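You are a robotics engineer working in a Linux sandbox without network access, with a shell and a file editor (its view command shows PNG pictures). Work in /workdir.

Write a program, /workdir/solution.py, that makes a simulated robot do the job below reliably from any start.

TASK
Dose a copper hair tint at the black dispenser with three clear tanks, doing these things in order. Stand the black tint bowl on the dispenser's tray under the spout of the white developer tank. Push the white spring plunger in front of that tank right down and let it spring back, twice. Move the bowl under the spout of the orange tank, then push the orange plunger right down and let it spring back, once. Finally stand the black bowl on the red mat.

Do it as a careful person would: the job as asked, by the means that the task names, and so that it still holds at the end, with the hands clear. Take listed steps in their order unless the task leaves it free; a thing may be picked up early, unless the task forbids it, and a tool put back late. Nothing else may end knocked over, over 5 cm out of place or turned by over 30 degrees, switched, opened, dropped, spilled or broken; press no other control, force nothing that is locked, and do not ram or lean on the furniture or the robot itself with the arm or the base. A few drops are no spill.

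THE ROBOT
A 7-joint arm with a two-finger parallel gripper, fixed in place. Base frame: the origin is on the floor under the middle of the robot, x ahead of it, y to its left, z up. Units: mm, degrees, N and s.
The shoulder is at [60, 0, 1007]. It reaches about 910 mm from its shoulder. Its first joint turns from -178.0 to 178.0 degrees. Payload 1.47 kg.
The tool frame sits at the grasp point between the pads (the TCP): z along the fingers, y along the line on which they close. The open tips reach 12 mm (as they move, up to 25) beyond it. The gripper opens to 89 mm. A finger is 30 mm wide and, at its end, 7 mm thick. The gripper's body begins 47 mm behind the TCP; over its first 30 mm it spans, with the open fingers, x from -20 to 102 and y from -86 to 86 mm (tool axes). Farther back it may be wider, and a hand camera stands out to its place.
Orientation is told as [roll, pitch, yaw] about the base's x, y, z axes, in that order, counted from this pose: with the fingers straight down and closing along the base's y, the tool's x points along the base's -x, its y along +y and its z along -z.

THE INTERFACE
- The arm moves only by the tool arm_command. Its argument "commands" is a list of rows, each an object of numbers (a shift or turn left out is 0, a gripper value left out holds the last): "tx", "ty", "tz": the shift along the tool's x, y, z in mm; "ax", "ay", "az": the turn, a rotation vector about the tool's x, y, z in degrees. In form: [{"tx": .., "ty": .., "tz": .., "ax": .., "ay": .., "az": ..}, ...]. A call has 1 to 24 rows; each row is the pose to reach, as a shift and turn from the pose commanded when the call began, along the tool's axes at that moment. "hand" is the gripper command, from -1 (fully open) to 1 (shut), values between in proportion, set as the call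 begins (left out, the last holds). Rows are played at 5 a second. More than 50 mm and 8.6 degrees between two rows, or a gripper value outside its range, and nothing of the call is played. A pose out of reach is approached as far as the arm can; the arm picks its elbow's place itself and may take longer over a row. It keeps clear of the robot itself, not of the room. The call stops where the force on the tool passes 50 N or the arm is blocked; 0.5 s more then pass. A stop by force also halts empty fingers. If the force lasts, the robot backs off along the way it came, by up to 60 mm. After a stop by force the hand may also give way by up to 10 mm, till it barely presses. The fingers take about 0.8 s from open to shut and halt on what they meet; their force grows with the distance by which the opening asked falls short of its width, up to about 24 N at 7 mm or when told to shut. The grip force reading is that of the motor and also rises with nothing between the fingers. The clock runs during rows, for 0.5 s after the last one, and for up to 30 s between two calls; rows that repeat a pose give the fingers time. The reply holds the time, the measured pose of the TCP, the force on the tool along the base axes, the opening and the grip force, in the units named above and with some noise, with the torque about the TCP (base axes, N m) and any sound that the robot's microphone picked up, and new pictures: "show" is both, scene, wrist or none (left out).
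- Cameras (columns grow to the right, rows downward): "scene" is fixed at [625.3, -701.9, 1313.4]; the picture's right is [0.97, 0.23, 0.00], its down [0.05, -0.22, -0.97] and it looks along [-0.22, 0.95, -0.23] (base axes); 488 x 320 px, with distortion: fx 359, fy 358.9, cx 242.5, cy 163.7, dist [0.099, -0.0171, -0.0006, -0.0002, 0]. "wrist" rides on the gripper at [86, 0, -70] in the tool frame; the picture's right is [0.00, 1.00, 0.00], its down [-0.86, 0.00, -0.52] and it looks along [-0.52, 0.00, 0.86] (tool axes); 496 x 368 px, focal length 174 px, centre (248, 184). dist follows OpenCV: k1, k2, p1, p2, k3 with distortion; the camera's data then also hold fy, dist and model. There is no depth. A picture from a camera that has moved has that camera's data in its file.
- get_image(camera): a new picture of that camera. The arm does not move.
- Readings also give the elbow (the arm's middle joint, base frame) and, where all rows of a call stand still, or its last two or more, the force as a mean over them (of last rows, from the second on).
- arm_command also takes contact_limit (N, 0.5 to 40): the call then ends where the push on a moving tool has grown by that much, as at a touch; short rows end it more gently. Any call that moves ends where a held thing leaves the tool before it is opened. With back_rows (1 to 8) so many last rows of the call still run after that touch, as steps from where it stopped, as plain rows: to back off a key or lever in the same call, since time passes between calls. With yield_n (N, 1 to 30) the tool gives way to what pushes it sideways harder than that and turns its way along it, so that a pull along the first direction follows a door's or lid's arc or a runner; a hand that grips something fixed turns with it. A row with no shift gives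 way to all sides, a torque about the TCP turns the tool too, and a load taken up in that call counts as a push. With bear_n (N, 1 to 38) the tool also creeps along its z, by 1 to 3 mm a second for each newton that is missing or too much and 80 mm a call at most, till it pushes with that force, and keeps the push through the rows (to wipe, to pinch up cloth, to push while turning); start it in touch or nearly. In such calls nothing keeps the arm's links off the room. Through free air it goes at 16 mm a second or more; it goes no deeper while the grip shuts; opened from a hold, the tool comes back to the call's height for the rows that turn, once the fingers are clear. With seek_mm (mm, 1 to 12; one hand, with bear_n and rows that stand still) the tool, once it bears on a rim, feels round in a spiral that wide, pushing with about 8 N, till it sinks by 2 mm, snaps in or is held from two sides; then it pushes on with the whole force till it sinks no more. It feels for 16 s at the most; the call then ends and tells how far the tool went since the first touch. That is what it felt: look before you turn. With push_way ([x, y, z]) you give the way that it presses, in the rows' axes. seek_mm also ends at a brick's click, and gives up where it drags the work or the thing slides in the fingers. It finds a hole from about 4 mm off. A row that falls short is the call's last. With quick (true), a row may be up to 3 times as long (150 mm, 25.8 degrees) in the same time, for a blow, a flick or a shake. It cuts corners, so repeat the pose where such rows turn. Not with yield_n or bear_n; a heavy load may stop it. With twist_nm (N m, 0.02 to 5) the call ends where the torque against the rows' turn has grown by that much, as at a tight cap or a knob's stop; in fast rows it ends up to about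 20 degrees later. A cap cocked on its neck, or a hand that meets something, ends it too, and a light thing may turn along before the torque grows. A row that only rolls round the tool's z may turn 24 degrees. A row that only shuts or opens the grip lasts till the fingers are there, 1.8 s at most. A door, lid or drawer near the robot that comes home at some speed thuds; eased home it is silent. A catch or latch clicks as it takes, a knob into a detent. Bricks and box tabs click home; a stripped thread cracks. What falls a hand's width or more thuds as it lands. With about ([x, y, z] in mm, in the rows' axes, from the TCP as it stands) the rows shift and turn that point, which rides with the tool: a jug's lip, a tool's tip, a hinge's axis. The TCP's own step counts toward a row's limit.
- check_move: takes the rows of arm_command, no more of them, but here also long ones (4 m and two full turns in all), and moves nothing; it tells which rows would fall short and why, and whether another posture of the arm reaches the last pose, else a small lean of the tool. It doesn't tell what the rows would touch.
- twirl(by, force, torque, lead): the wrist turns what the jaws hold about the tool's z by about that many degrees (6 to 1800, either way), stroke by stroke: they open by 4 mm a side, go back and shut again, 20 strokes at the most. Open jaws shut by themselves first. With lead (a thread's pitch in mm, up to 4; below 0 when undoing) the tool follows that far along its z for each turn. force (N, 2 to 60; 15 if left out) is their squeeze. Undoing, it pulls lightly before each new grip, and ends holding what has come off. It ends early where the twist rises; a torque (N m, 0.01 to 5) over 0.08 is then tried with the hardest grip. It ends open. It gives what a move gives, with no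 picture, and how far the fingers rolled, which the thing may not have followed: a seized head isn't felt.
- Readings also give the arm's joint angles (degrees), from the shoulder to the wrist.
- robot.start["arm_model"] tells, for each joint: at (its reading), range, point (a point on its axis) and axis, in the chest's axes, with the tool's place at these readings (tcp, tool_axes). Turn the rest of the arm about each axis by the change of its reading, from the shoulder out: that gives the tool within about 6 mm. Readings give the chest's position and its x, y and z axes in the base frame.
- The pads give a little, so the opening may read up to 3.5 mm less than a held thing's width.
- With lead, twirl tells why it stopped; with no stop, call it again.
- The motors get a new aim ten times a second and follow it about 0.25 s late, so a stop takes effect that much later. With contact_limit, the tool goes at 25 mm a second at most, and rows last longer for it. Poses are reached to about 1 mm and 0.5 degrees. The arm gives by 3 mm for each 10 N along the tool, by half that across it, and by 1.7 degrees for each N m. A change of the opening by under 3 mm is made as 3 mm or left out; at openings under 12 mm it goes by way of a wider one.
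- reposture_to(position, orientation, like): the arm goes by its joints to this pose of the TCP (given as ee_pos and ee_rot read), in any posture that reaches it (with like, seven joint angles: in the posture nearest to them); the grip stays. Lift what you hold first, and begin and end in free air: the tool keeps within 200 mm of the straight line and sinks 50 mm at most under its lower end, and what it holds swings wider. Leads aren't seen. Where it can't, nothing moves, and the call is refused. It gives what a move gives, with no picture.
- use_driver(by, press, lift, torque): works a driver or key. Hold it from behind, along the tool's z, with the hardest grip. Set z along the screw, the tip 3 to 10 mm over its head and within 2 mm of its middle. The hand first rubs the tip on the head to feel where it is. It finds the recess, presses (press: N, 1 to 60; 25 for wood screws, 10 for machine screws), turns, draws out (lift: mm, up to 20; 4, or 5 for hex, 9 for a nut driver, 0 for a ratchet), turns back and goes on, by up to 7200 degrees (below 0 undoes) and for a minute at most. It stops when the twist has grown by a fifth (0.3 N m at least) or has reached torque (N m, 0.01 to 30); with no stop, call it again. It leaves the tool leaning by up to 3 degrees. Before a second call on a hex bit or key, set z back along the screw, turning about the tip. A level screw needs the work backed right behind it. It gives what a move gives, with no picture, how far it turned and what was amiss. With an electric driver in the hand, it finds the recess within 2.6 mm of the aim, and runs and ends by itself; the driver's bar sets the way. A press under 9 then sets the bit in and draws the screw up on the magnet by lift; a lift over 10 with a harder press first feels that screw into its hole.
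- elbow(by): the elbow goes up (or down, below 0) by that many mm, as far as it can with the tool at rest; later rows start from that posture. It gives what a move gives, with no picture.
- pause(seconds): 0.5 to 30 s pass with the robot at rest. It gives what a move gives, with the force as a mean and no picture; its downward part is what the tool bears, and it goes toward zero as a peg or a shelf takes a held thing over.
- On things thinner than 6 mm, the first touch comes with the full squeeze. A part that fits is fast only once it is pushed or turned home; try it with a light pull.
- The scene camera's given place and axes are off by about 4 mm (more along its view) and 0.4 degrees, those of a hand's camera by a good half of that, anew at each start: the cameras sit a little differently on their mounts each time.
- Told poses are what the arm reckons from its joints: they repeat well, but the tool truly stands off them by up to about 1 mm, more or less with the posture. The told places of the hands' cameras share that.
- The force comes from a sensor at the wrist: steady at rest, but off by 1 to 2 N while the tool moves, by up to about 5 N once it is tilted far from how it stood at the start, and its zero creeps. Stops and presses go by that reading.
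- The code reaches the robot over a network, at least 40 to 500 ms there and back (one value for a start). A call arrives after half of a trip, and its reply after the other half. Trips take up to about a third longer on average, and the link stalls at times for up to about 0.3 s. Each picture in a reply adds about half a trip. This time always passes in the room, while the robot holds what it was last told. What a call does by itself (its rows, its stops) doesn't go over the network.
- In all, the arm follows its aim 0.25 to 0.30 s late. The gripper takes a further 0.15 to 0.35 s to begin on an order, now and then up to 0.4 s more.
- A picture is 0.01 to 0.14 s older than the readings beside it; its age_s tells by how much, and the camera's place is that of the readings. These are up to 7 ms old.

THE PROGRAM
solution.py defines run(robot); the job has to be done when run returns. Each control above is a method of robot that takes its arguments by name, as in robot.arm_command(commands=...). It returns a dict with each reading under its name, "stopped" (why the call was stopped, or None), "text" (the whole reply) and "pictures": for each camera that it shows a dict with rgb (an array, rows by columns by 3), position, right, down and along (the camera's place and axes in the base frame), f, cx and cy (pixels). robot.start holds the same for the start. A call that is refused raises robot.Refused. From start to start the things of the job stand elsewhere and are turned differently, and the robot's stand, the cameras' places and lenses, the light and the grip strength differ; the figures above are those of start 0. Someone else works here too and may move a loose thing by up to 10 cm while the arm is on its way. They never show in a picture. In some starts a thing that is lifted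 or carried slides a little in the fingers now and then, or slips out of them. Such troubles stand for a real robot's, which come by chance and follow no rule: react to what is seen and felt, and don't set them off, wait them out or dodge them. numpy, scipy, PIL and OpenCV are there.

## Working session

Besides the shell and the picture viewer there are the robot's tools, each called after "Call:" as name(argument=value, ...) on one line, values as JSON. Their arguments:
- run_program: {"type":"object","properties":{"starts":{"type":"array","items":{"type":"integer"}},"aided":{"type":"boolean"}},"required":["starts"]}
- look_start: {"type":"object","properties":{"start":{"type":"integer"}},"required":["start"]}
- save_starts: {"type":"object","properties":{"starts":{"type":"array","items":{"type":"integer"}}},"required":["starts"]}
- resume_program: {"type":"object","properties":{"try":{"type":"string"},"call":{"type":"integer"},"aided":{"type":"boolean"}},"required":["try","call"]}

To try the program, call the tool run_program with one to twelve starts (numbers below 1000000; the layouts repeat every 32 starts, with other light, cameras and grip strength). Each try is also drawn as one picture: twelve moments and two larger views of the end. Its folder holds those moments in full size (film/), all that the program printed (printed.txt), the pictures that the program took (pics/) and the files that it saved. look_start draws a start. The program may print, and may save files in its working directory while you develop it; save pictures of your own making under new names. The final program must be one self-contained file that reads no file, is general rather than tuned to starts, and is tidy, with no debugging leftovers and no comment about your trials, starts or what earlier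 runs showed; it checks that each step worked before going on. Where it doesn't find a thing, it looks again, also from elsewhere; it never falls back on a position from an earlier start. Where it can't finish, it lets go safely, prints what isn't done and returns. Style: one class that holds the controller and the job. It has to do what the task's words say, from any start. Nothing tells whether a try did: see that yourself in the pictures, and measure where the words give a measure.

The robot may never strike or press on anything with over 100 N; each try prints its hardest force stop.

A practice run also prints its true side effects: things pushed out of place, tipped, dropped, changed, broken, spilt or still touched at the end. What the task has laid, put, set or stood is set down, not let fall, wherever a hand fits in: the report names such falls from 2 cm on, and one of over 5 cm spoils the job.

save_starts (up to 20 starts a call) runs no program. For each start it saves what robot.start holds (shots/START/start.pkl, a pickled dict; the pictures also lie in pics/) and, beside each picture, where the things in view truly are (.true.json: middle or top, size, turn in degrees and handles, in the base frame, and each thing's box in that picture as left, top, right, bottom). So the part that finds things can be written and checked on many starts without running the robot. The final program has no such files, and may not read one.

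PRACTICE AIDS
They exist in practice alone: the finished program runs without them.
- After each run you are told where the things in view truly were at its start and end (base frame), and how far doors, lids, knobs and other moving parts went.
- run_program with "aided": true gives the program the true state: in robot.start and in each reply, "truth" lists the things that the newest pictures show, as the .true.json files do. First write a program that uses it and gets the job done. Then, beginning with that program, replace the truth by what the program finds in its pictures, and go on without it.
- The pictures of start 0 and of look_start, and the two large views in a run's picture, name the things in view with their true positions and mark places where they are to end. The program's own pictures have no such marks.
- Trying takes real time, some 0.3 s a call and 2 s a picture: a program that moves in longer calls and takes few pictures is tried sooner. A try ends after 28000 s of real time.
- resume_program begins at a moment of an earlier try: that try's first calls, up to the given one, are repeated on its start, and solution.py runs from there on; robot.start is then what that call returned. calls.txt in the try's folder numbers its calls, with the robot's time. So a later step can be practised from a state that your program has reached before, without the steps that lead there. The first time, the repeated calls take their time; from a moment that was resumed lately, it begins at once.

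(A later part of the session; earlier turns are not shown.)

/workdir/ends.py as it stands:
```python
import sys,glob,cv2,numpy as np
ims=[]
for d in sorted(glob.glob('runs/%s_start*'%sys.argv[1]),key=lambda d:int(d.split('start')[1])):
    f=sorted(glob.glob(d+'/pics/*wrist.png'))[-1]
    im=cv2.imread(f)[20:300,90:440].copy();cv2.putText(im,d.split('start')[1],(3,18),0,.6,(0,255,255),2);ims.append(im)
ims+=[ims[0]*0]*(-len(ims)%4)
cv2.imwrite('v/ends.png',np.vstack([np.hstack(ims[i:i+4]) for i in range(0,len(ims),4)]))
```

Call:
run_program(starts=[320012,320016,320017,320024,320026,320027,320028,320029,320030,320031])

```text
start 320012: the program ran to its end; ended at 210 s after 95 calls; force stops 0; side effects: none; picture: runs/014_start320012/film.png
truly, at the start (base frame, mm): tint bowl middle [667.0, -86.0, 905.0], turned 15.0 degrees; tray under the cream developer spout top [827.0, -226.0, 892.0], turned -135.0 degrees; cream developer pump middle [827.0, -226.0, 1113.0], slid to -0.0 (shut 0.0, open 22.0); tray under the copper tint spout top [725.0, -329.0, 892.0], turned -135.0 degrees; copper tint pump middle [725.0, -329.0, 1113.0], slid to -0.0 (shut 0.0, open 22.0); heat mat middle [505.0, -215.0, 883.0], turned -135.0 degrees
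truly, at the end (base frame, mm): tint bowl middle [512.0, -205.0, 912.0], turned 44.0 degrees; tray under the cream developer spout top [827.0, -226.0, 892.0], turned -135.0 degrees; cream developer pump middle [827.0, -226.0, 1113.0], slid to -0.0 (shut 0.0, open 22.0); tray under the copper tint spout top [725.0, -329.0, 892.0], turned -135.0 degrees; copper tint pump middle [725.0, -329.0, 1113.0], slid to -0.0 (shut 0.0, open 22.0); heat mat middle [505.0, -215.0, 883.0], turned -135.0 degrees; brown tint pump middle [622.0, -431.0, 1113.0], slid to -0.0 (shut 0.0, open 22.0); tint dispenser middle [750.0, -354.0, 1072.0], turned -135.0 degrees; test strand tile middle [382.0, -354.0, 883.0], turned -135.0 degrees; tint brush middle [318.0, -290.0, 884.0], turned -132.0 degrees
truly, parts that move: cream developer pump slides from 0 (shut) to 22 (open) mm: -0 at the start, -0 to 22 on the way, -0 at the end; copper tint pump slides from 0 (shut) to 22 (open) mm: -0 at the start, -0 to 22 on the way, -0 at the end; brown tint pump slides from 0 (shut) to 22 (open) mm: -0 at the start, -0 to -0 on the way, -0 at the end; tinting chest first drawer slides from 0 (shut) to 376 (open) mm: 0 at the start, 0 to 0 on the way, 0 at the end; tint mixer paddle turns from 0 (shut) to 360 (open) degrees: -0 at the start, -0 to -0 on the way, -0 at the end; tint mixer head slides from 0 (shut) to 105 (open) mm: -0 at the start, -0 to -0 on the way, -0 at the end; tinting chest second drawer slides from 0 (shut) to 376 (open) mm: 0 at the start, 0 to 0 on the way, 0 at the end; tint mixer start button slides from 0 (shut) to 2 (open) mm: -0 at the start, -0 to -0 on the way, -0 at the end
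The tint is dosed and the bowl stands on the mat.

start 320016: the program ran to its end; ended at 225 s after 101 calls; force stops 0; side effects: none; picture: runs/014_start320016/film.png
truly, at the start (base frame, mm): tint bowl middle [354.0, -251.0, 905.0], turned 159.0 degrees; tray under the cream developer spout top [595.0, -225.0, 892.0], turned -90.0 degrees; cream developer pump middle [595.0, -225.0, 1113.0], slid to -0.0 (shut 0.0, open 22.0); tray under the copper tint spout top [595.0, -370.0, 892.0], turned -90.0 degrees; copper tint pump middle [595.0, -370.0, 1113.0], slid to -0.0 (shut 0.0, open 22.0); heat mat middle [359.0, -445.0, 883.0], turned -90.0 degrees
truly, at the end (base frame, mm): tint bowl middle [366.0, -431.0, 912.0], turned 50.0 degrees; tray under the cream developer spout top [595.0, -225.0, 892.0], turned -90.0 degrees; cream developer pump middle [595.0, -225.0, 1113.0], slid to -0.0 (shut 0.0, open 22.0); tray under the copper tint spout top [595.0, -370.0, 892.0], turned -90.0 degrees; copper tint pump middle [595.0, -370.0, 1113.0], slid to -0.0 (shut 0.0, open 22.0); heat mat middle [359.0, -445.0, 883.0], turned -90.0 degrees; brown tint pump middle [595.0, -515.0, 1113.0], slid to -0.0 (shut 0.0, open 22.0); tint dispenser middle [630.0, -370.0, 1072.0], turned -90.0 degrees
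truly, parts that move: cream developer pump slides from 0 (shut) to 22 (open) mm: -0 at the start, -0 to 22 on the way, -0 at the end; copper tint pump slides from 0 (shut) to 22 (open) mm: -0 at the start, -0 to 22 on the way, -0 at the end; brown tint pump slides from 0 (shut) to 22 (open) mm: -0 at the start, -0 to -0 on the way, -0 at the end; tinting chest first drawer slides from 0 (shut) to 376 (open) mm: 0 at the start, 0 to 0 on the way, 0 at the end; tint mixer paddle turns from 0 (shut) to 360 (open) degrees: -0 at the start, -0 to -0 on the way, -0 at the end; tinting chest second drawer slides from 0 (shut) to 376 (open) mm: 0 at the start, 0 to 0 on the way, 0 at the end; tint mixer head slides from 0 (shut) to 105 (open) mm: -0 at the start, -0 to -0 on the way, -0 at the end; tint mixer start button slides from 0 (shut) to 2 (open) mm: -0 at the start, -0 to -0 on the way, -0 at the end
The tint is dosed and the bowl stands on the mat.

start 320017: the program ran to its end; ended at 198 s after 93 calls; force stops 0; side effects: none; picture: runs/014_start320017/film.png
truly, at the start (base frame, mm): tint bowl middle [450.0, -457.0, 905.0], turned 3.0 degrees; tray under the cream developer spout top [475.0, -695.0, 892.0], turned 180.0 degrees; cream developer pump middle [475.0, -695.0, 1113.0], slid to -0.0 (shut 0.0, open 22.0); tray under the copper tint spout top [330.0, -695.0, 892.0], turned 180.0 degrees; copper tint pump middle [330.0, -695.0, 1113.0], slid to -0.0 (shut 0.0, open 22.0); heat mat middle [255.0, -459.0, 883.0], turned 180.0 degrees
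truly, at the end (base frame, mm): tint bowl middle [254.0, -474.0, 912.0], turned -68.0 degrees; tray under the cream developer spout top [475.0, -695.0, 892.0], turned 180.0 degrees; cream developer pump middle [475.0, -695.0, 1113.0], slid to -0.0 (shut 0.0, open 22.0); tray under the copper tint spout top [330.0, -695.0, 892.0], turned 180.0 degrees; copper tint pump middle [330.0, -695.0, 1113.0], slid to -0.0 (shut 0.0, open 22.0); heat mat middle [255.0, -459.0, 883.0], turned 180.0 degrees; brown tint pump middle [185.0, -695.0, 1113.0], slid to -0.0 (shut 0.0, open 22.0); tint dispenser middle [330.0, -730.0, 1072.0], turned 180.0 degrees; test strand tile middle [70.0, -470.0, 883.0], turned 180.0 degrees
truly, parts that move: cream developer pump slides from 0 (shut) to 22 (open) mm: -0 at the start, -0 to 22 on the way, -0 at the end; copper tint pump slides from 0 (shut) to 22 (open) mm: -0 at the start, -0 to 22 on the way, -0 at the end; brown tint pump slides from 0 (shut) to 22 (open) mm: -0 at the start, -0 to -0 on the way, -0 at the end; tinting chest first drawer slides from 0 (shut) to 376 (open) mm: 0 at the start, 0 to 0 on the way, 0 at the end; tint mixer paddle turns from 0 (shut) to 360 (open) degrees: -0 at the start, -0 to -0 on the way, -0 at the end; tint mixer head slides from 0 (shut) to 105 (open) mm: -0 at the start, -0 to -0 on the way, -0 at the end; tinting chest second drawer slides from 0 (shut) to 376 (open) mm: 0 at the start, 0 to 0 on the way, 0 at the end; tint mixer start button slides from 0 (shut) to 2 (open) mm: -0 at the start, -0 to -0 on the way, -0 at the end
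The tint is dosed and the bowl stands on the mat.

start 320024: the program ran to its end; ended at 214 s after 95 calls; force stops 0; side effects: none; picture: runs/014_start320024/film.png
truly, at the start (base frame, mm): tint bowl middle [540.0, -414.0, 905.0], turned 66.0 degrees; tray under the cream developer spout top [525.0, -645.0, 892.0], turned 180.0 degrees; cream developer pump middle [525.0, -645.0, 1113.0], slid to -0.0 (shut 0.0, open 22.0); tray under the copper tint spout top [380.0, -645.0, 892.0], turned 180.0 degrees; copper tint pump middle [380.0, -645.0, 1113.0], slid to -0.0 (shut 0.0, open 22.0); heat mat middle [305.0, -409.0, 883.0], turned 180.0 degrees; tint brush middle [120.0, -330.0, 884.0], turned -177.0 degrees; tint mixer head middle [30.0, -653.0, 1040.0], slid to -0.0 (shut 0.0, open 105.0); brown tint pump middle [235.0, -645.0, 1113.0], slid to -0.0 (shut 0.0, open 22.0); test strand tile middle [120.0, -420.0, 883.0], turned 180.0 degrees; tint bowl middle [-155.0, -380.0, 905.0], turned 180.0 degrees; tint mixer start button middle [-25.0, -530.0, 906.0], slid to -0.0 (shut 0.0, open 2.0)
truly, at the end (base frame, mm): tint bowl middle [318.0, -412.0, 912.0], turned -22.0 degrees; tray under the cream developer spout top [525.0, -645.0, 892.0], turned 180.0 degrees; cream developer pump middle [525.0, -645.0, 1113.0], slid to -0.0 (shut 0.0, open 22.0); tray under the copper tint spout top [380.0, -645.0, 892.0], turned 180.0 degrees; copper tint pump middle [380.0, -645.0, 1113.0], slid to -0.0 (shut 0.0, open 22.0); heat mat middle [305.0, -409.0, 883.0], turned 180.0 degrees; brown tint pump middle [235.0, -645.0, 1113.0], slid to -0.0 (shut 0.0, open 22.0); tint dispenser middle [380.0, -680.0, 1072.0], turned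 180.0 degrees; test strand tile middle [120.0, -420.0, 883.0], turned 180.0 degrees
truly, parts that move: cream developer pump slides from 0 (shut) to 22 (open) mm: -0 at the start, -0 to 22 on the way, -0 at the end; copper tint pump slides from 0 (shut) to 22 (open) mm: -0 at the start, -0 to 22 on the way, -0 at the end; tint mixer head slides from 0 (shut) to 105 (open) mm: -0 at the start, -0 to -0 on the way, -0 at the end; brown tint pump slides from 0 (shut) to 22 (open) mm: -0 at the start, -0 to -0 on the way, -0 at the end; tint mixer start button slides from 0 (shut) to 2 (open) mm: -0 at the start, -0 to -0 on the way, -0 at the end; tinting chest first drawer slides from 0 (shut) to 376 (open) mm: 0 at the start, 0 to 0 on the way, 0 at the end; tint mixer paddle turns from 0 (shut) to 360 (open) degrees: -0 at the start, -0 to -0 on the way, -0 at the end; tinting chest second drawer slides from 0 (shut) to 376 (open) mm: 0 at the start, 0 to 0 on the way, 0 at the end
The tint is dosed and the bowl stands on the mat.

start 320026: the program ran to its end; ended at 221 s after 104 calls; force stops 0; side effects: none; picture: runs/014_start320026/film.png
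truly, at the start (base frame, mm): tint bowl middle [546.0, 23.0, 905.0], turned -83.0 degrees; tray under the cream developer spout top [757.0, -155.0, 892.0], turned -135.0 degrees; cream developer pump middle [757.0, -155.0, 1113.0], slid to -0.0 (shut 0.0, open 22.0); tray under the copper tint spout top [654.0, -258.0, 892.0], turned -135.0 degrees; copper tint pump middle [654.0, -258.0, 1113.0], slid to -0.0 (shut 0.0, open 22.0); heat mat middle [434.0, -144.0, 883.0], turned -135.0 degrees; brown tint pump middle [552.0, -361.0, 1113.0], slid to -0.0 (shut 0.0, open 22.0); tint brush middle [247.0, -219.0, 884.0], turned -132.0 degrees; test strand tile middle [311.0, -283.0, 883.0], turned -135.0 degrees
truly, at the end (base frame, mm): tint bowl middle [427.0, -154.0, 912.0], turned -117.0 degrees; tray under the cream developer spout top [757.0, -155.0, 892.0], turned -135.0 degrees; cream developer pump middle [757.0, -155.0, 1113.0], slid to -0.0 (shut 0.0, open 22.0); tray under the copper tint spout top [654.0, -258.0, 892.0], turned -135.0 degrees; copper tint pump middle [654.0, -258.0, 1113.0], slid to -0.0 (shut 0.0, open 22.0); heat mat middle [434.0, -144.0, 883.0], turned -135.0 degrees; brown tint pump middle [552.0, -361.0, 1113.0], slid to -0.0 (shut 0.0, open 22.0); tint dispenser middle [679.0, -283.0, 1072.0], turned -135.0 degrees
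truly, parts that move: cream developer pump slides from 0 (shut) to 22 (open) mm: -0 at the start, -0 to 22 on the way, -0 at the end; copper tint pump slides from 0 (shut) to 22 (open) mm: -0 at the start, -0 to 22 on the way, -0 at the end; brown tint pump slides from 0 (shut) to 22 (open) mm: -0 at the start, -0 to -0 on the way, -0 at the end; tint mixer head slides from 0 (shut) to 105 (open) mm: -0 at the start, -0 to -0 on the way, -0 at the end; tint mixer paddle turns from 0 (shut) to 360 (open) degrees: -0 at the start, -0 to -0 on the way, -0 at the end; tinting chest first drawer slides from 0 (shut) to 376 (open) mm: 0 at the start, 0 to 0 on the way, 0 at the end; tinting chest second drawer slides from 0 (shut) to 376 (open) mm: 0 at the start, 0 to 0 on the way, 0 at the end; tint mixer start button slides from 0 (shut) to 2 (open) mm: -0 at the start, -0 to -0 on the way, -0 at the end
The tint is dosed and the bowl stands on the mat.

start 320027: the program ran to its end; ended at 233 s after 99 calls; force stops 0; side effects: none; picture: runs/014_start320027/film.png
truly, at the start (base frame, mm): tint bowl middle [421.0, -269.0, 905.0], turned 123.0 degrees; tray under the cream developer spout top [645.0, -275.0, 892.0], turned -90.0 degrees; cream developer pump middle [645.0, -275.0, 1113.0], slid to -0.0 (shut 0.0, open 22.0); tray under the copper tint spout top [645.0, -420.0, 892.0], turned -90.0 degrees; copper tint pump middle [645.0, -420.0, 1113.0], slid to -0.0 (shut 0.0, open 22.0); heat mat middle [409.0, -495.0, 883.0], turned -90.0 degrees
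truly, at the end (base frame, mm): tint bowl middle [408.0, -482.0, 912.0], turned 96.0 degrees; tray under the cream developer spout top [645.0, -275.0, 892.0], turned -90.0 degrees; cream developer pump middle [645.0, -275.0, 1113.0], slid to -0.0 (shut 0.0, open 22.0); tray under the copper tint spout top [645.0, -420.0, 892.0], turned -90.0 degrees; copper tint pump middle [645.0, -420.0, 1113.0], slid to -0.0 (shut 0.0, open 22.0); heat mat middle [409.0, -495.0, 883.0], turned -90.0 degrees; brown tint pump middle [645.0, -565.0, 1113.0], slid to -0.0 (shut 0.0, open 22.0); tint dispenser middle [680.0, -420.0, 1072.0], turned -90.0 degrees
truly, parts that move: cream developer pump slides from 0 (shut) to 22 (open) mm: -0 at the start, -0 to 22 on the way, -0 at the end; copper tint pump slides from 0 (shut) to 22 (open) mm: -0 at the start, -0 to 22 on the way, -0 at the end; brown tint pump slides from 0 (shut) to 22 (open) mm: -0 at the start, -0 to -0 on the way, -0 at the end; tinting chest first drawer slides from 0 (shut) to 376 (open) mm: 0 at the start, 0 to 0 on the way, 0 at the end; tint mixer head slides from 0 (shut) to 105 (open) mm: -0 at the start, -0 to -0 on the way, -0 at the end; tint mixer paddle turns from 0 (shut) to 360 (open) degrees: -0 at the start, -0 to -0 on the way, -0 at the end; tint mixer start button slides from 0 (shut) to 2 (open) mm: -0 at the start, -0 to -0 on the way, -0 at the end
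The tint is dosed and the bowl stands on the mat.

start 320028: the program ran to its end; ended at 218 s after 102 calls; force stops 0; side effects: none; picture: runs/014_start320028/film.png
truly, at the start (base frame, mm): tint bowl middle [534.0, 33.0, 905.0], turned -52.0 degrees; tray under the cream developer spout top [757.0, -156.0, 892.0], turned -135.0 degrees; cream developer pump middle [757.0, -156.0, 1113.0], slid to -0.0 (shut 0.0, open 22.0); tray under the copper tint spout top [654.0, -258.0, 892.0], turned -135.0 degrees; copper tint pump middle [654.0, -258.0, 1113.0], slid to -0.0 (shut 0.0, open 22.0); heat mat middle [434.0, -144.0, 883.0], turned -135.0 degrees; brown tint pump middle [552.0, -361.0, 1113.0], slid to -0.0 (shut 0.0, open 22.0)
truly, at the end (base frame, mm): tint bowl middle [428.0, -154.0, 912.0], turned -123.0 degrees; tray under the cream developer spout top [757.0, -156.0, 892.0], turned -135.0 degrees; cream developer pump middle [757.0, -156.0, 1113.0], slid to -0.0 (shut 0.0, open 22.0); tray under the copper tint spout top [654.0, -258.0, 892.0], turned -135.0 degrees; copper tint pump middle [654.0, -258.0, 1113.0], slid to -0.0 (shut 0.0, open 22.0); heat mat middle [434.0, -144.0, 883.0], turned -135.0 degrees; brown tint pump middle [552.0, -361.0, 1113.0], slid to -0.0 (shut 0.0, open 22.0); tint dispenser middle [679.0, -283.0, 1072.0], turned -135.0 degrees
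truly, parts that move: cream developer pump slides from 0 (shut) to 22 (open) mm: -0 at the start, -0 to 22 on the way, -0 at the end; copper tint pump slides from 0 (shut) to 22 (open) mm: -0 at the start, -0 to 22 on the way, -0 at the end; brown tint pump slides from 0 (shut) to 22 (open) mm: -0 at the start, -0 to -0 on the way, -0 at the end; tint mixer head slides from 0 (shut) to 105 (open) mm: -0 at the start, -0 to -0 on the way, -0 at the end; tint mixer paddle turns from 0 (shut) to 360 (open) degrees: -0 at the start, -0 to -0 on the way, -0 at the end; tinting chest first drawer slides from 0 (shut) to 376 (open) mm: 0 at the start, 0 to 0 on the way, 0 at the end; tinting chest second drawer slides from 0 (shut) to 376 (open) mm: 0 at the start, 0 to 0 on the way, 0 at the end; tint mixer start button slides from 0 (shut) to 2 (open) mm: -0 at the start, -0 to -0 on the way, -0 at the end
The tint is dosed and the bowl stands on the mat.

start 320029: the program ran to its end; ended at 235 s after 94 calls; force stops 0; side effects: none; picture: runs/014_start320029/film.png
truly, at the start (base frame, mm): tint bowl middle [244.0, -304.0, 905.0], turned 63.0 degrees; tray under the cream developer spout top [275.0, -595.0, 892.0], turned 180.0 degrees; cream developer pump middle [275.0, -595.0, 1113.0], slid to -0.0 (shut 0.0, open 22.0); tray under the copper tint spout top [130.0, -595.0, 892.0], turned 180.0 degrees; copper tint pump middle [130.0, -595.0, 1113.0], slid to -0.0 (shut 0.0, open 22.0); heat mat middle [55.0, -359.0, 883.0], turned 180.0 degrees; brown tint pump middle [-15.0, -595.0, 1113.0], slid to -0.0 (shut 0.0, open 22.0); tint brush middle [-130.0, -279.0, 884.0], turned -177.0 degrees; tint mixer head middle [-220.0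, -603.0, 1040.0], slid to -0.0 (shut 0.0, open 105.0); test strand tile middle [-130.0, -370.0, 883.0], turned 180.0 degrees; tint mixer paddle middle [-220.0, -570.0, 946.0], turned to -0.0 degrees (shut 0.0, open 360.0); tint mixer start button middle [-275.0, -480.0, 906.0], slid to -0.0 (shut 0.0, open 2.0)
truly, at the end (base frame, mm): tint bowl middle [70.0, -366.0, 912.0], turned -29.0 degrees; tray under the cream developer spout top [275.0, -595.0, 892.0], turned 180.0 degrees; cream developer pump middle [275.0, -595.0, 1113.0], slid to -0.0 (shut 0.0, open 22.0); tray under the copper tint spout top [130.0, -595.0, 892.0], turned 180.0 degrees; copper tint pump middle [130.0, -595.0, 1113.0], slid to -0.0 (shut 0.0, open 22.0); heat mat middle [55.0, -359.0, 883.0], turned -180.0 degrees; brown tint pump middle [-15.0, -595.0, 1113.0], slid to -0.0 (shut 0.0, open 22.0); tint dispenser middle [130.0, -630.0, 1072.0], turned 180.0 degrees
truly, parts that move: cream developer pump slides from 0 (shut) to 22 (open) mm: -0 at the start, -0 to 22 on the way, -0 at the end; copper tint pump slides from 0 (shut) to 22 (open) mm: -0 at the start, -0 to 22 on the way, -0 at the end; brown tint pump slides from 0 (shut) to 22 (open) mm: -0 at the start, -0 to -0 on the way, -0 at the end; tint mixer head slides from 0 (shut) to 105 (open) mm: -0 at the start, -0 to -0 on the way, -0 at the end; tint mixer paddle turns from 0 (shut) to 360 (open) degrees: -0 at the start, -0 to -0 on the way, -0 at the end; tint mixer start button slides from 0 (shut) to 2 (open) mm: -0 at the start, -0 to -0 on the way, -0 at the end; tinting chest first drawer slides from 0 (shut) to 376 (open) mm: 0 at the start, 0 to 0 on the way, 0 at the end; tinting chest second drawer slides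 from 0 (shut) to 376 (open) mm: 0 at the start, 0 to 0 on the way, 0 at the end
The tint is dosed and the bowl stands on the mat.

start 320030: the program ran to its end; ended at 265 s after 102 calls; force stops 0; side effects: none; picture: runs/014_start320030/film.png
truly, at the start (base frame, mm): tint bowl middle [538.0, 17.0, 905.0], turned 67.0 degrees; tray under the cream developer spout top [757.0, -155.0, 892.0], turned -135.0 degrees; cream developer pump middle [757.0, -155.0, 1113.0], slid to -0.0 (shut 0.0, open 22.0); tray under the copper tint spout top [654.0, -258.0, 892.0], turned -135.0 degrees; copper tint pump middle [654.0, -258.0, 1113.0], slid to -0.0 (shut 0.0, open 22.0); heat mat middle [434.0, -144.0, 883.0], turned -135.0 degrees; brown tint pump middle [552.0, -361.0, 1113.0], slid to -0.0 (shut 0.0, open 22.0); tint brush middle [247.0, -219.0, 884.0], turned -132.0 degrees; test strand tile middle [311.0, -283.0, 883.0], turned -135.0 degrees; tint mixer head middle [412.0, -511.0, 1040.0], slid to -0.0 (shut 0.0, open 105.0)
truly, at the end (base frame, mm): tint bowl middle [447.0, -139.0, 912.0], turned 7.0 degrees; tray under the cream developer spout top [757.0, -155.0, 892.0], turned -135.0 degrees; cream developer pump middle [757.0, -155.0, 1113.0], slid to -0.0 (shut 0.0, open 22.0); tray under the copper tint spout top [654.0, -258.0, 892.0], turned -135.0 degrees; copper tint pump middle [654.0, -258.0, 1113.0], slid to -0.0 (shut 0.0, open 22.0); heat mat middle [434.0, -144.0, 883.0], turned -135.0 degrees; brown tint pump middle [552.0, -361.0, 1113.0], slid to -0.0 (shut 0.0, open 22.0); tint dispenser middle [679.0, -283.0, 1072.0], turned -135.0 degrees
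truly, parts that move: cream developer pump slides from 0 (shut) to 22 (open) mm: -0 at the start, -0 to 22 on the way, -0 at the end; copper tint pump slides from 0 (shut) to 22 (open) mm: -0 at the start, -0 to 22 on the way, -0 at the end; brown tint pump slides from 0 (shut) to 22 (open) mm: -0 at the start, -0 to -0 on the way, -0 at the end; tint mixer head slides from 0 (shut) to 105 (open) mm: -0 at the start, -0 to -0 on the way, -0 at the end; tint mixer paddle turns from 0 (shut) to 360 (open) degrees: -0 at the start, -0 to -0 on the way, -0 at the end; tinting chest first drawer slides from 0 (shut) to 376 (open) mm: 0 at the start, 0 to 0 on the way, 0 at the end; tint mixer start button slides from 0 (shut) to 2 (open) mm: -0 at the start, -0 to -0 on the way, -0 at the end
The tint is dosed and the bowl stands on the mat.

start 320031: the program ran to its end; ended at 236 s after 99 calls; force stops 0; side effects: none; picture: runs/014_start320031/film.png
truly, at the start (base frame, mm): tint bowl middle [321.0, -453.0, 905.0], turned -47.0 degrees; tray under the cream developer spout top [595.0, -425.0, 892.0], turned -90.0 degrees; cream developer pump middle [595.0, -425.0, 1113.0], slid to -0.0 (shut 0.0, open 22.0); tray under the copper tint spout top [595.0, -570.0, 892.0], turned -90.0 degrees; copper tint pump middle [595.0, -570.0, 1113.0], slid to -0.0 (shut 0.0, open 22.0); heat mat middle [359.0, -645.0, 883.0], turned -90.0 degrees
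truly, at the end (base frame, mm): tint bowl middle [359.0, -660.0, 912.0], turned -82.0 degrees; tray under the cream developer spout top [595.0, -425.0, 892.0], turned -90.0 degrees; cream developer pump middle [595.0, -425.0, 1113.0], slid to -0.0 (shut 0.0, open 22.0); tray under the copper tint spout top [595.0, -570.0, 892.0], turned -90.0 degrees; copper tint pump middle [595.0, -570.0, 1113.0], slid to -0.0 (shut 0.0, open 22.0); heat mat middle [359.0, -645.0, 883.0], turned -90.0 degrees; brown tint pump middle [595.0, -715.0, 1113.0], slid to -0.0 (shut 0.0, open 22.0); tint dispenser middle [630.0, -570.0, 1072.0], turned -90.0 degrees
truly, parts that move: cream developer pump slides from 0 (shut) to 22 (open) mm: -0 at the start, -0 to 22 on the way, -0 at the end; copper tint pump slides from 0 (shut) to 22 (open) mm: -0 at the start, -0 to 22 on the way, -0 at the end; brown tint pump slides from 0 (shut) to 22 (open) mm: -0 at the start, -0 to -0 on the way, -0 at the end; tinting chest first drawer slides from 0 (shut) to 376 (open) mm: 0 at the start, 0 to 0 on the way, 0 at the end; tinting chest second drawer slides from 0 (shut) to 376 (open) mm: 0 at the start, 0 to 0 on the way, 0 at the end; tint mixer paddle turns from 0 (shut) to 360 (open) degrees: -0 at the start, -0 to -0 on the way, -0 at the end; tint mixer head slides from 0 (shut) to 105 (open) mm: -0 at the start, -0 to -0 on the way, -0 at the end; tint mixer start button slides from 0 (shut) to 2 (open) mm: -0 at the start, -0 to -0 on the way, -0 at the end
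The tint is dosed and the bowl stands on the mat.
```

```bash
cd /workdir; python ends.py 013; cp v/ends.png v/ends13.png; python ends.py 014; cp v/ends.png v/ends14.png; for d in runs/013_* runs/014_*; do echo -n "${d#*start}:$(ls $d/pics/*_wrist.png | wc -l) "; done; echo; md5sum solution.py final.py
```

```text
320006:18 320010:18 320015:18 320018:18 320019:18 320020:23 320021:18 320022:18 320023:18 320025:18 320012:18 320016:18 320017:18 320024:18 320026:18 320027:18 320028:18 320029:18 320030:18 320031:18 
74a4815f56ea7643b3067644a2525504  solution.py
74a4815f56ea7643b3067644a2525504  final.py
```

View /workdir/v/ends13.png

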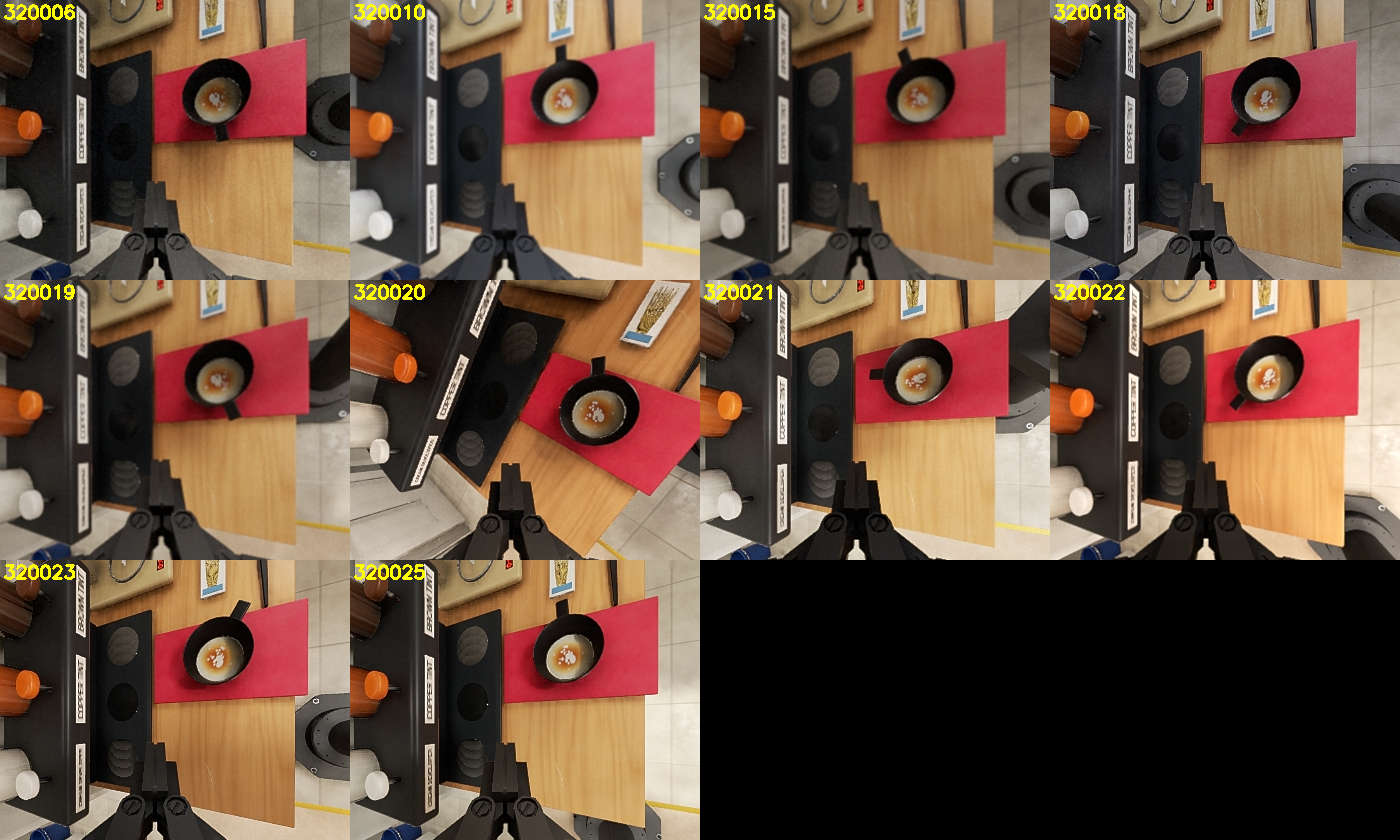

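View /workdir/v/ends14.png

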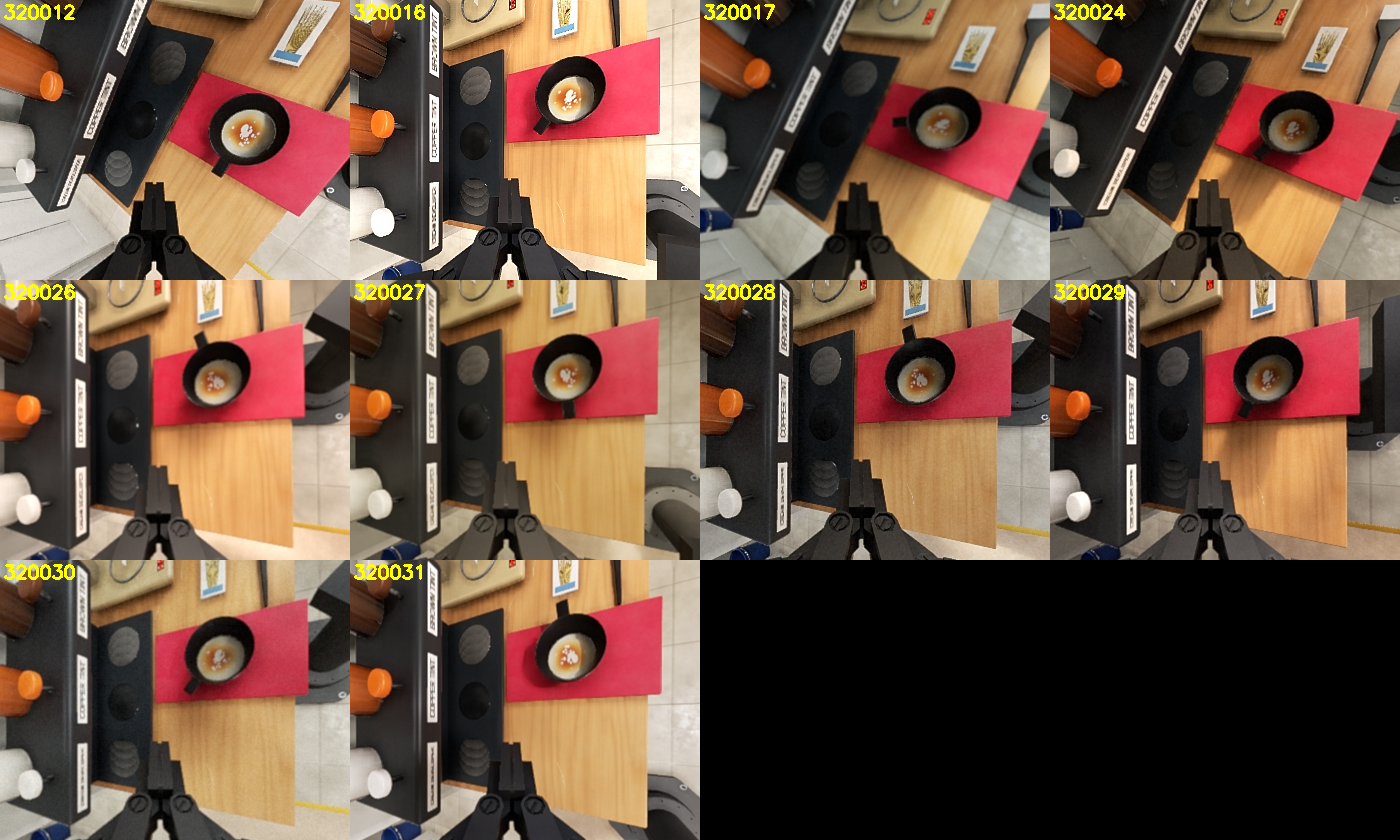

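```bash
cd /workdir; ls runs/013_start320020/pics/*_wrist.png | sed 's/.*\///;s/_wrist.png//' | tr '\n' ' '; python - <<'E'
import cv2,numpy as np,glob
fs=sorted(glob.glob('runs/013_start320020/pics/*_wrist.png'))[2:22]
ims=[]
for f in fs:
    im=cv2.imread(f); im=(255*(im/255.)**0.6).astype(np.uint8)
    im=cv2.resize(im,(298,221),interpolation=cv2.INTER_AREA); cv2.putText(im,f[-13:-10],(3,18),0,0.6,(0,255,255),2); ims.append(im)
cv2.imwrite('v/m.png',np.vstack([np.hstack(ims[i:i+5]) for i in range(0,20,5)]))
E
cp solution.py keep_final.py; cat > solution.py <<'E'
def run(robot):
    print(robot.start["text"][:700])
E
```

```text
000 001 002 004 008 013 017 020 034 039 051 067 070 083 088 103 108 110 112 115 118 129 133 
```

View /workdir/v/m.png

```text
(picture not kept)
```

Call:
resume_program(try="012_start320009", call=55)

```text
start 320009: the program ran to its end; ended at 128 s after 0 calls; force stops 0; side effects: tint bowl is still touched; picture: runs/015_start320009/film.png
truly, at the start (base frame, mm): tint bowl middle [299.0, 210.0, 905.0], turned 114.0 degrees; tray under the cream developer spout top [509.0, 403.0, 892.0], turned -45.0 degrees; cream developer pump middle [509.0, 403.0, 1113.0], slid to -0.0 (shut 0.0, open 22.0); tray under the copper tint spout top [612.0, 301.0, 892.0], turned -45.0 degrees; copper tint pump middle [612.0, 301.0, 1113.0], slid to -0.0 (shut 0.0, open 22.0); heat mat middle [498.0, 81.0, 883.0], turned -45.0 degrees; brown tint pump middle [714.0, 198.0, 1113.0], slid to -0.0 (shut 0.0, open 22.0)
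truly, at the end (base frame, mm): tint bowl middle [500.0, 412.0, 925.0], turned 90.0 degrees; tray under the cream developer spout top [509.0, 403.0, 892.0], turned -45.0 degrees; cream developer pump middle [509.0, 403.0, 1113.0], slid to -0.0 (shut 0.0, open 22.0); tray under the copper tint spout top [612.0, 301.0, 892.0], turned -45.0 degrees; copper tint pump middle [612.0, 301.0, 1113.0], slid to -0.0 (shut 0.0, open 22.0); heat mat middle [498.0, 81.0, 883.0], turned -45.0 degrees; tint dispenser middle [636.0, 326.0, 1072.0], turned -45.0 degrees; tinting chest first drawer middle [529.0, 204.0, 715.0], slid to 0.0 (shut 0.0, open 376.0); brown tint pump middle [714.0, 198.0, 1113.0], slid to -0.0 (shut 0.0, open 22.0)
truly, parts that move: cream developer pump slides from 0 (shut) to 22 (open) mm: -0 at the start, -0 to 22 on the way, -0 at the end; copper tint pump slides from 0 (shut) to 22 (open) mm: -0 at the start, -0 to -0 on the way, -0 at the end; brown tint pump slides from 0 (shut) to 22 (open) mm: -0 at the start, -0 to -0 on the way, -0 at the end; tinting chest first drawer slides from 0 (shut) to 376 (open) mm: 0 at the start, 0 to 0 on the way, 0 at the end
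clock: 128.0
ee_pos: [449.5, 381.3, 951.1]
ee_rot: [24.9, 52.4, -56.9]
wrist_force: [0.1, 0.2, -1.0]
wrist_torque: [0.05, 0.08, -0.02]
opening: 8.1
finger_force: 22.9
joint angles: [16.3, 5.5, 14.4, 127.3, 77.9, 47.6, -137.6]
elbow: [132.1, 35.0, 1294.0]
joints allow a turn about the tool's z of: [310.0, -30.0]
chest position: [0.0, 0.1, 1007.0]
chest axes: [[1.0, 0.0, 0.0], [0.0, 1.0, 0.0], [0.0, 0.0, 1.0]]
```

Call:
resume_program(try="012_start320009", call=56)

```text
start 320009: the program ran to its end; ended at 131 s after 0 calls; force stops 0; side effects: tint bowl is still touched; picture: runs/016_start320009/film.png
truly, at the start (base frame, mm): tint bowl middle [299.0, 210.0, 905.0], turned 114.0 degrees; tray under the cream developer spout top [509.0, 403.0, 892.0], turned -45.0 degrees; cream developer pump middle [509.0, 403.0, 1113.0], slid to -0.0 (shut 0.0, open 22.0); tray under the copper tint spout top [612.0, 301.0, 892.0], turned -45.0 degrees; copper tint pump middle [612.0, 301.0, 1113.0], slid to -0.0 (shut 0.0, open 22.0); heat mat middle [498.0, 81.0, 883.0], turned -45.0 degrees; brown tint pump middle [714.0, 198.0, 1113.0], slid to -0.0 (shut 0.0, open 22.0)
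truly, at the end (base frame, mm): tint bowl middle [595.0, 298.0, 920.0], turned 76.0 degrees; tray under the cream developer spout top [509.0, 403.0, 892.0], turned -45.0 degrees; cream developer pump middle [509.0, 403.0, 1113.0], slid to -0.0 (shut 0.0, open 22.0); tray under the copper tint spout top [612.0, 301.0, 892.0], turned -45.0 degrees; copper tint pump middle [612.0, 301.0, 1113.0], slid to -0.0 (shut 0.0, open 22.0); heat mat middle [498.0, 81.0, 883.0], turned -45.0 degrees; tint dispenser middle [636.0, 326.0, 1072.0], turned -45.0 degrees; tinting chest first drawer middle [529.0, 204.0, 715.0], slid to 0.0 (shut 0.0, open 376.0); brown tint pump middle [714.0, 198.0, 1113.0], slid to -0.0 (shut 0.0, open 22.0); test strand tile middle [636.0, -42.0, 883.0], turned -45.0 degrees; tint mixer paddle middle [841.0, 36.0, 946.0], turned to -0.0 degrees (shut 0.0, open 360.0); tint mixer middle [849.0, 43.0, 1027.0], turned -45.0 degrees; tint brush middle [572.0, -106.0, 884.0], turned -42.0 degrees; tint mixer head middle [865.0, 59.0, 1040.0], slid to -0.0 (shut 0.0, open 105.0); tinting chest second drawer middle [529.0, 204.0, 526.0], slid to 0.0 (shut 0.0, open 376.0); tint mixer start button middle [817.0, -67.0, 906.0], slid to -0.0 (shut 0.0, open 2.0)
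truly, parts that move: cream developer pump slides from 0 (shut) to 22 (open) mm: -0 at the start, -0 to -0 on the way, -0 at the end; copper tint pump slides from 0 (shut) to 22 (open) mm: -0 at the start, -0 to -0 on the way, -0 at the end; brown tint pump slides from 0 (shut) to 22 (open) mm: -0 at the start, -0 to -0 on the way, -0 at the end; tinting chest first drawer slides from 0 (shut) to 376 (open) mm: 0 at the start, 0 to 0 on the way, 0 at the end; tint mixer paddle turns from 0 (shut) to 360 (open) degrees: -0 at the start, -0 to -0 on the way, -0 at the end; tint mixer head slides from 0 (shut) to 105 (open) mm: -0 at the start, -0 to -0 on the way, -0 at the end; tinting chest second drawer slides from 0 (shut) to 376 (open) mm: 0 at the start, 0 to 0 on the way, 0 at the end; tint mixer start button slides from 0 (shut) to 2 (open) mm: -0 at the start, -0 to -0 on the way, -0 at the end
clock: 131.3
ee_pos: [533.8, 272.4, 951.7]
ee_rot: [25.3, 52.3, -66.5]
wrist_force: [-1.1, 1.8, 2.2]
wrist_torque: [0.06, 0.01, 0.01]
opening: 4.4
finger_force: 21.1
joint angles: [7.9, 7.5, 6.7, 124.4, 74.3, 52.5, -138.2]
elbow: [148.1, 18.0, 1291.0]
joints allow a turn about the tool's z of: [310.0, -30.0]
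chest position: [-0.1, 0.1, 1007.0]
chest axes: [[1.0, 0.0, 0.0001], [0.0, 1.0, 0.0], [-0.0001, 0.0, 1.0]]
```

```bash
cd /workdir; cp keep_final.py solution.py; md5sum solution.py final.py
```

```text
74a4815f56ea7643b3067644a2525504  solution.py
74a4815f56ea7643b3067644a2525504  final.py
```

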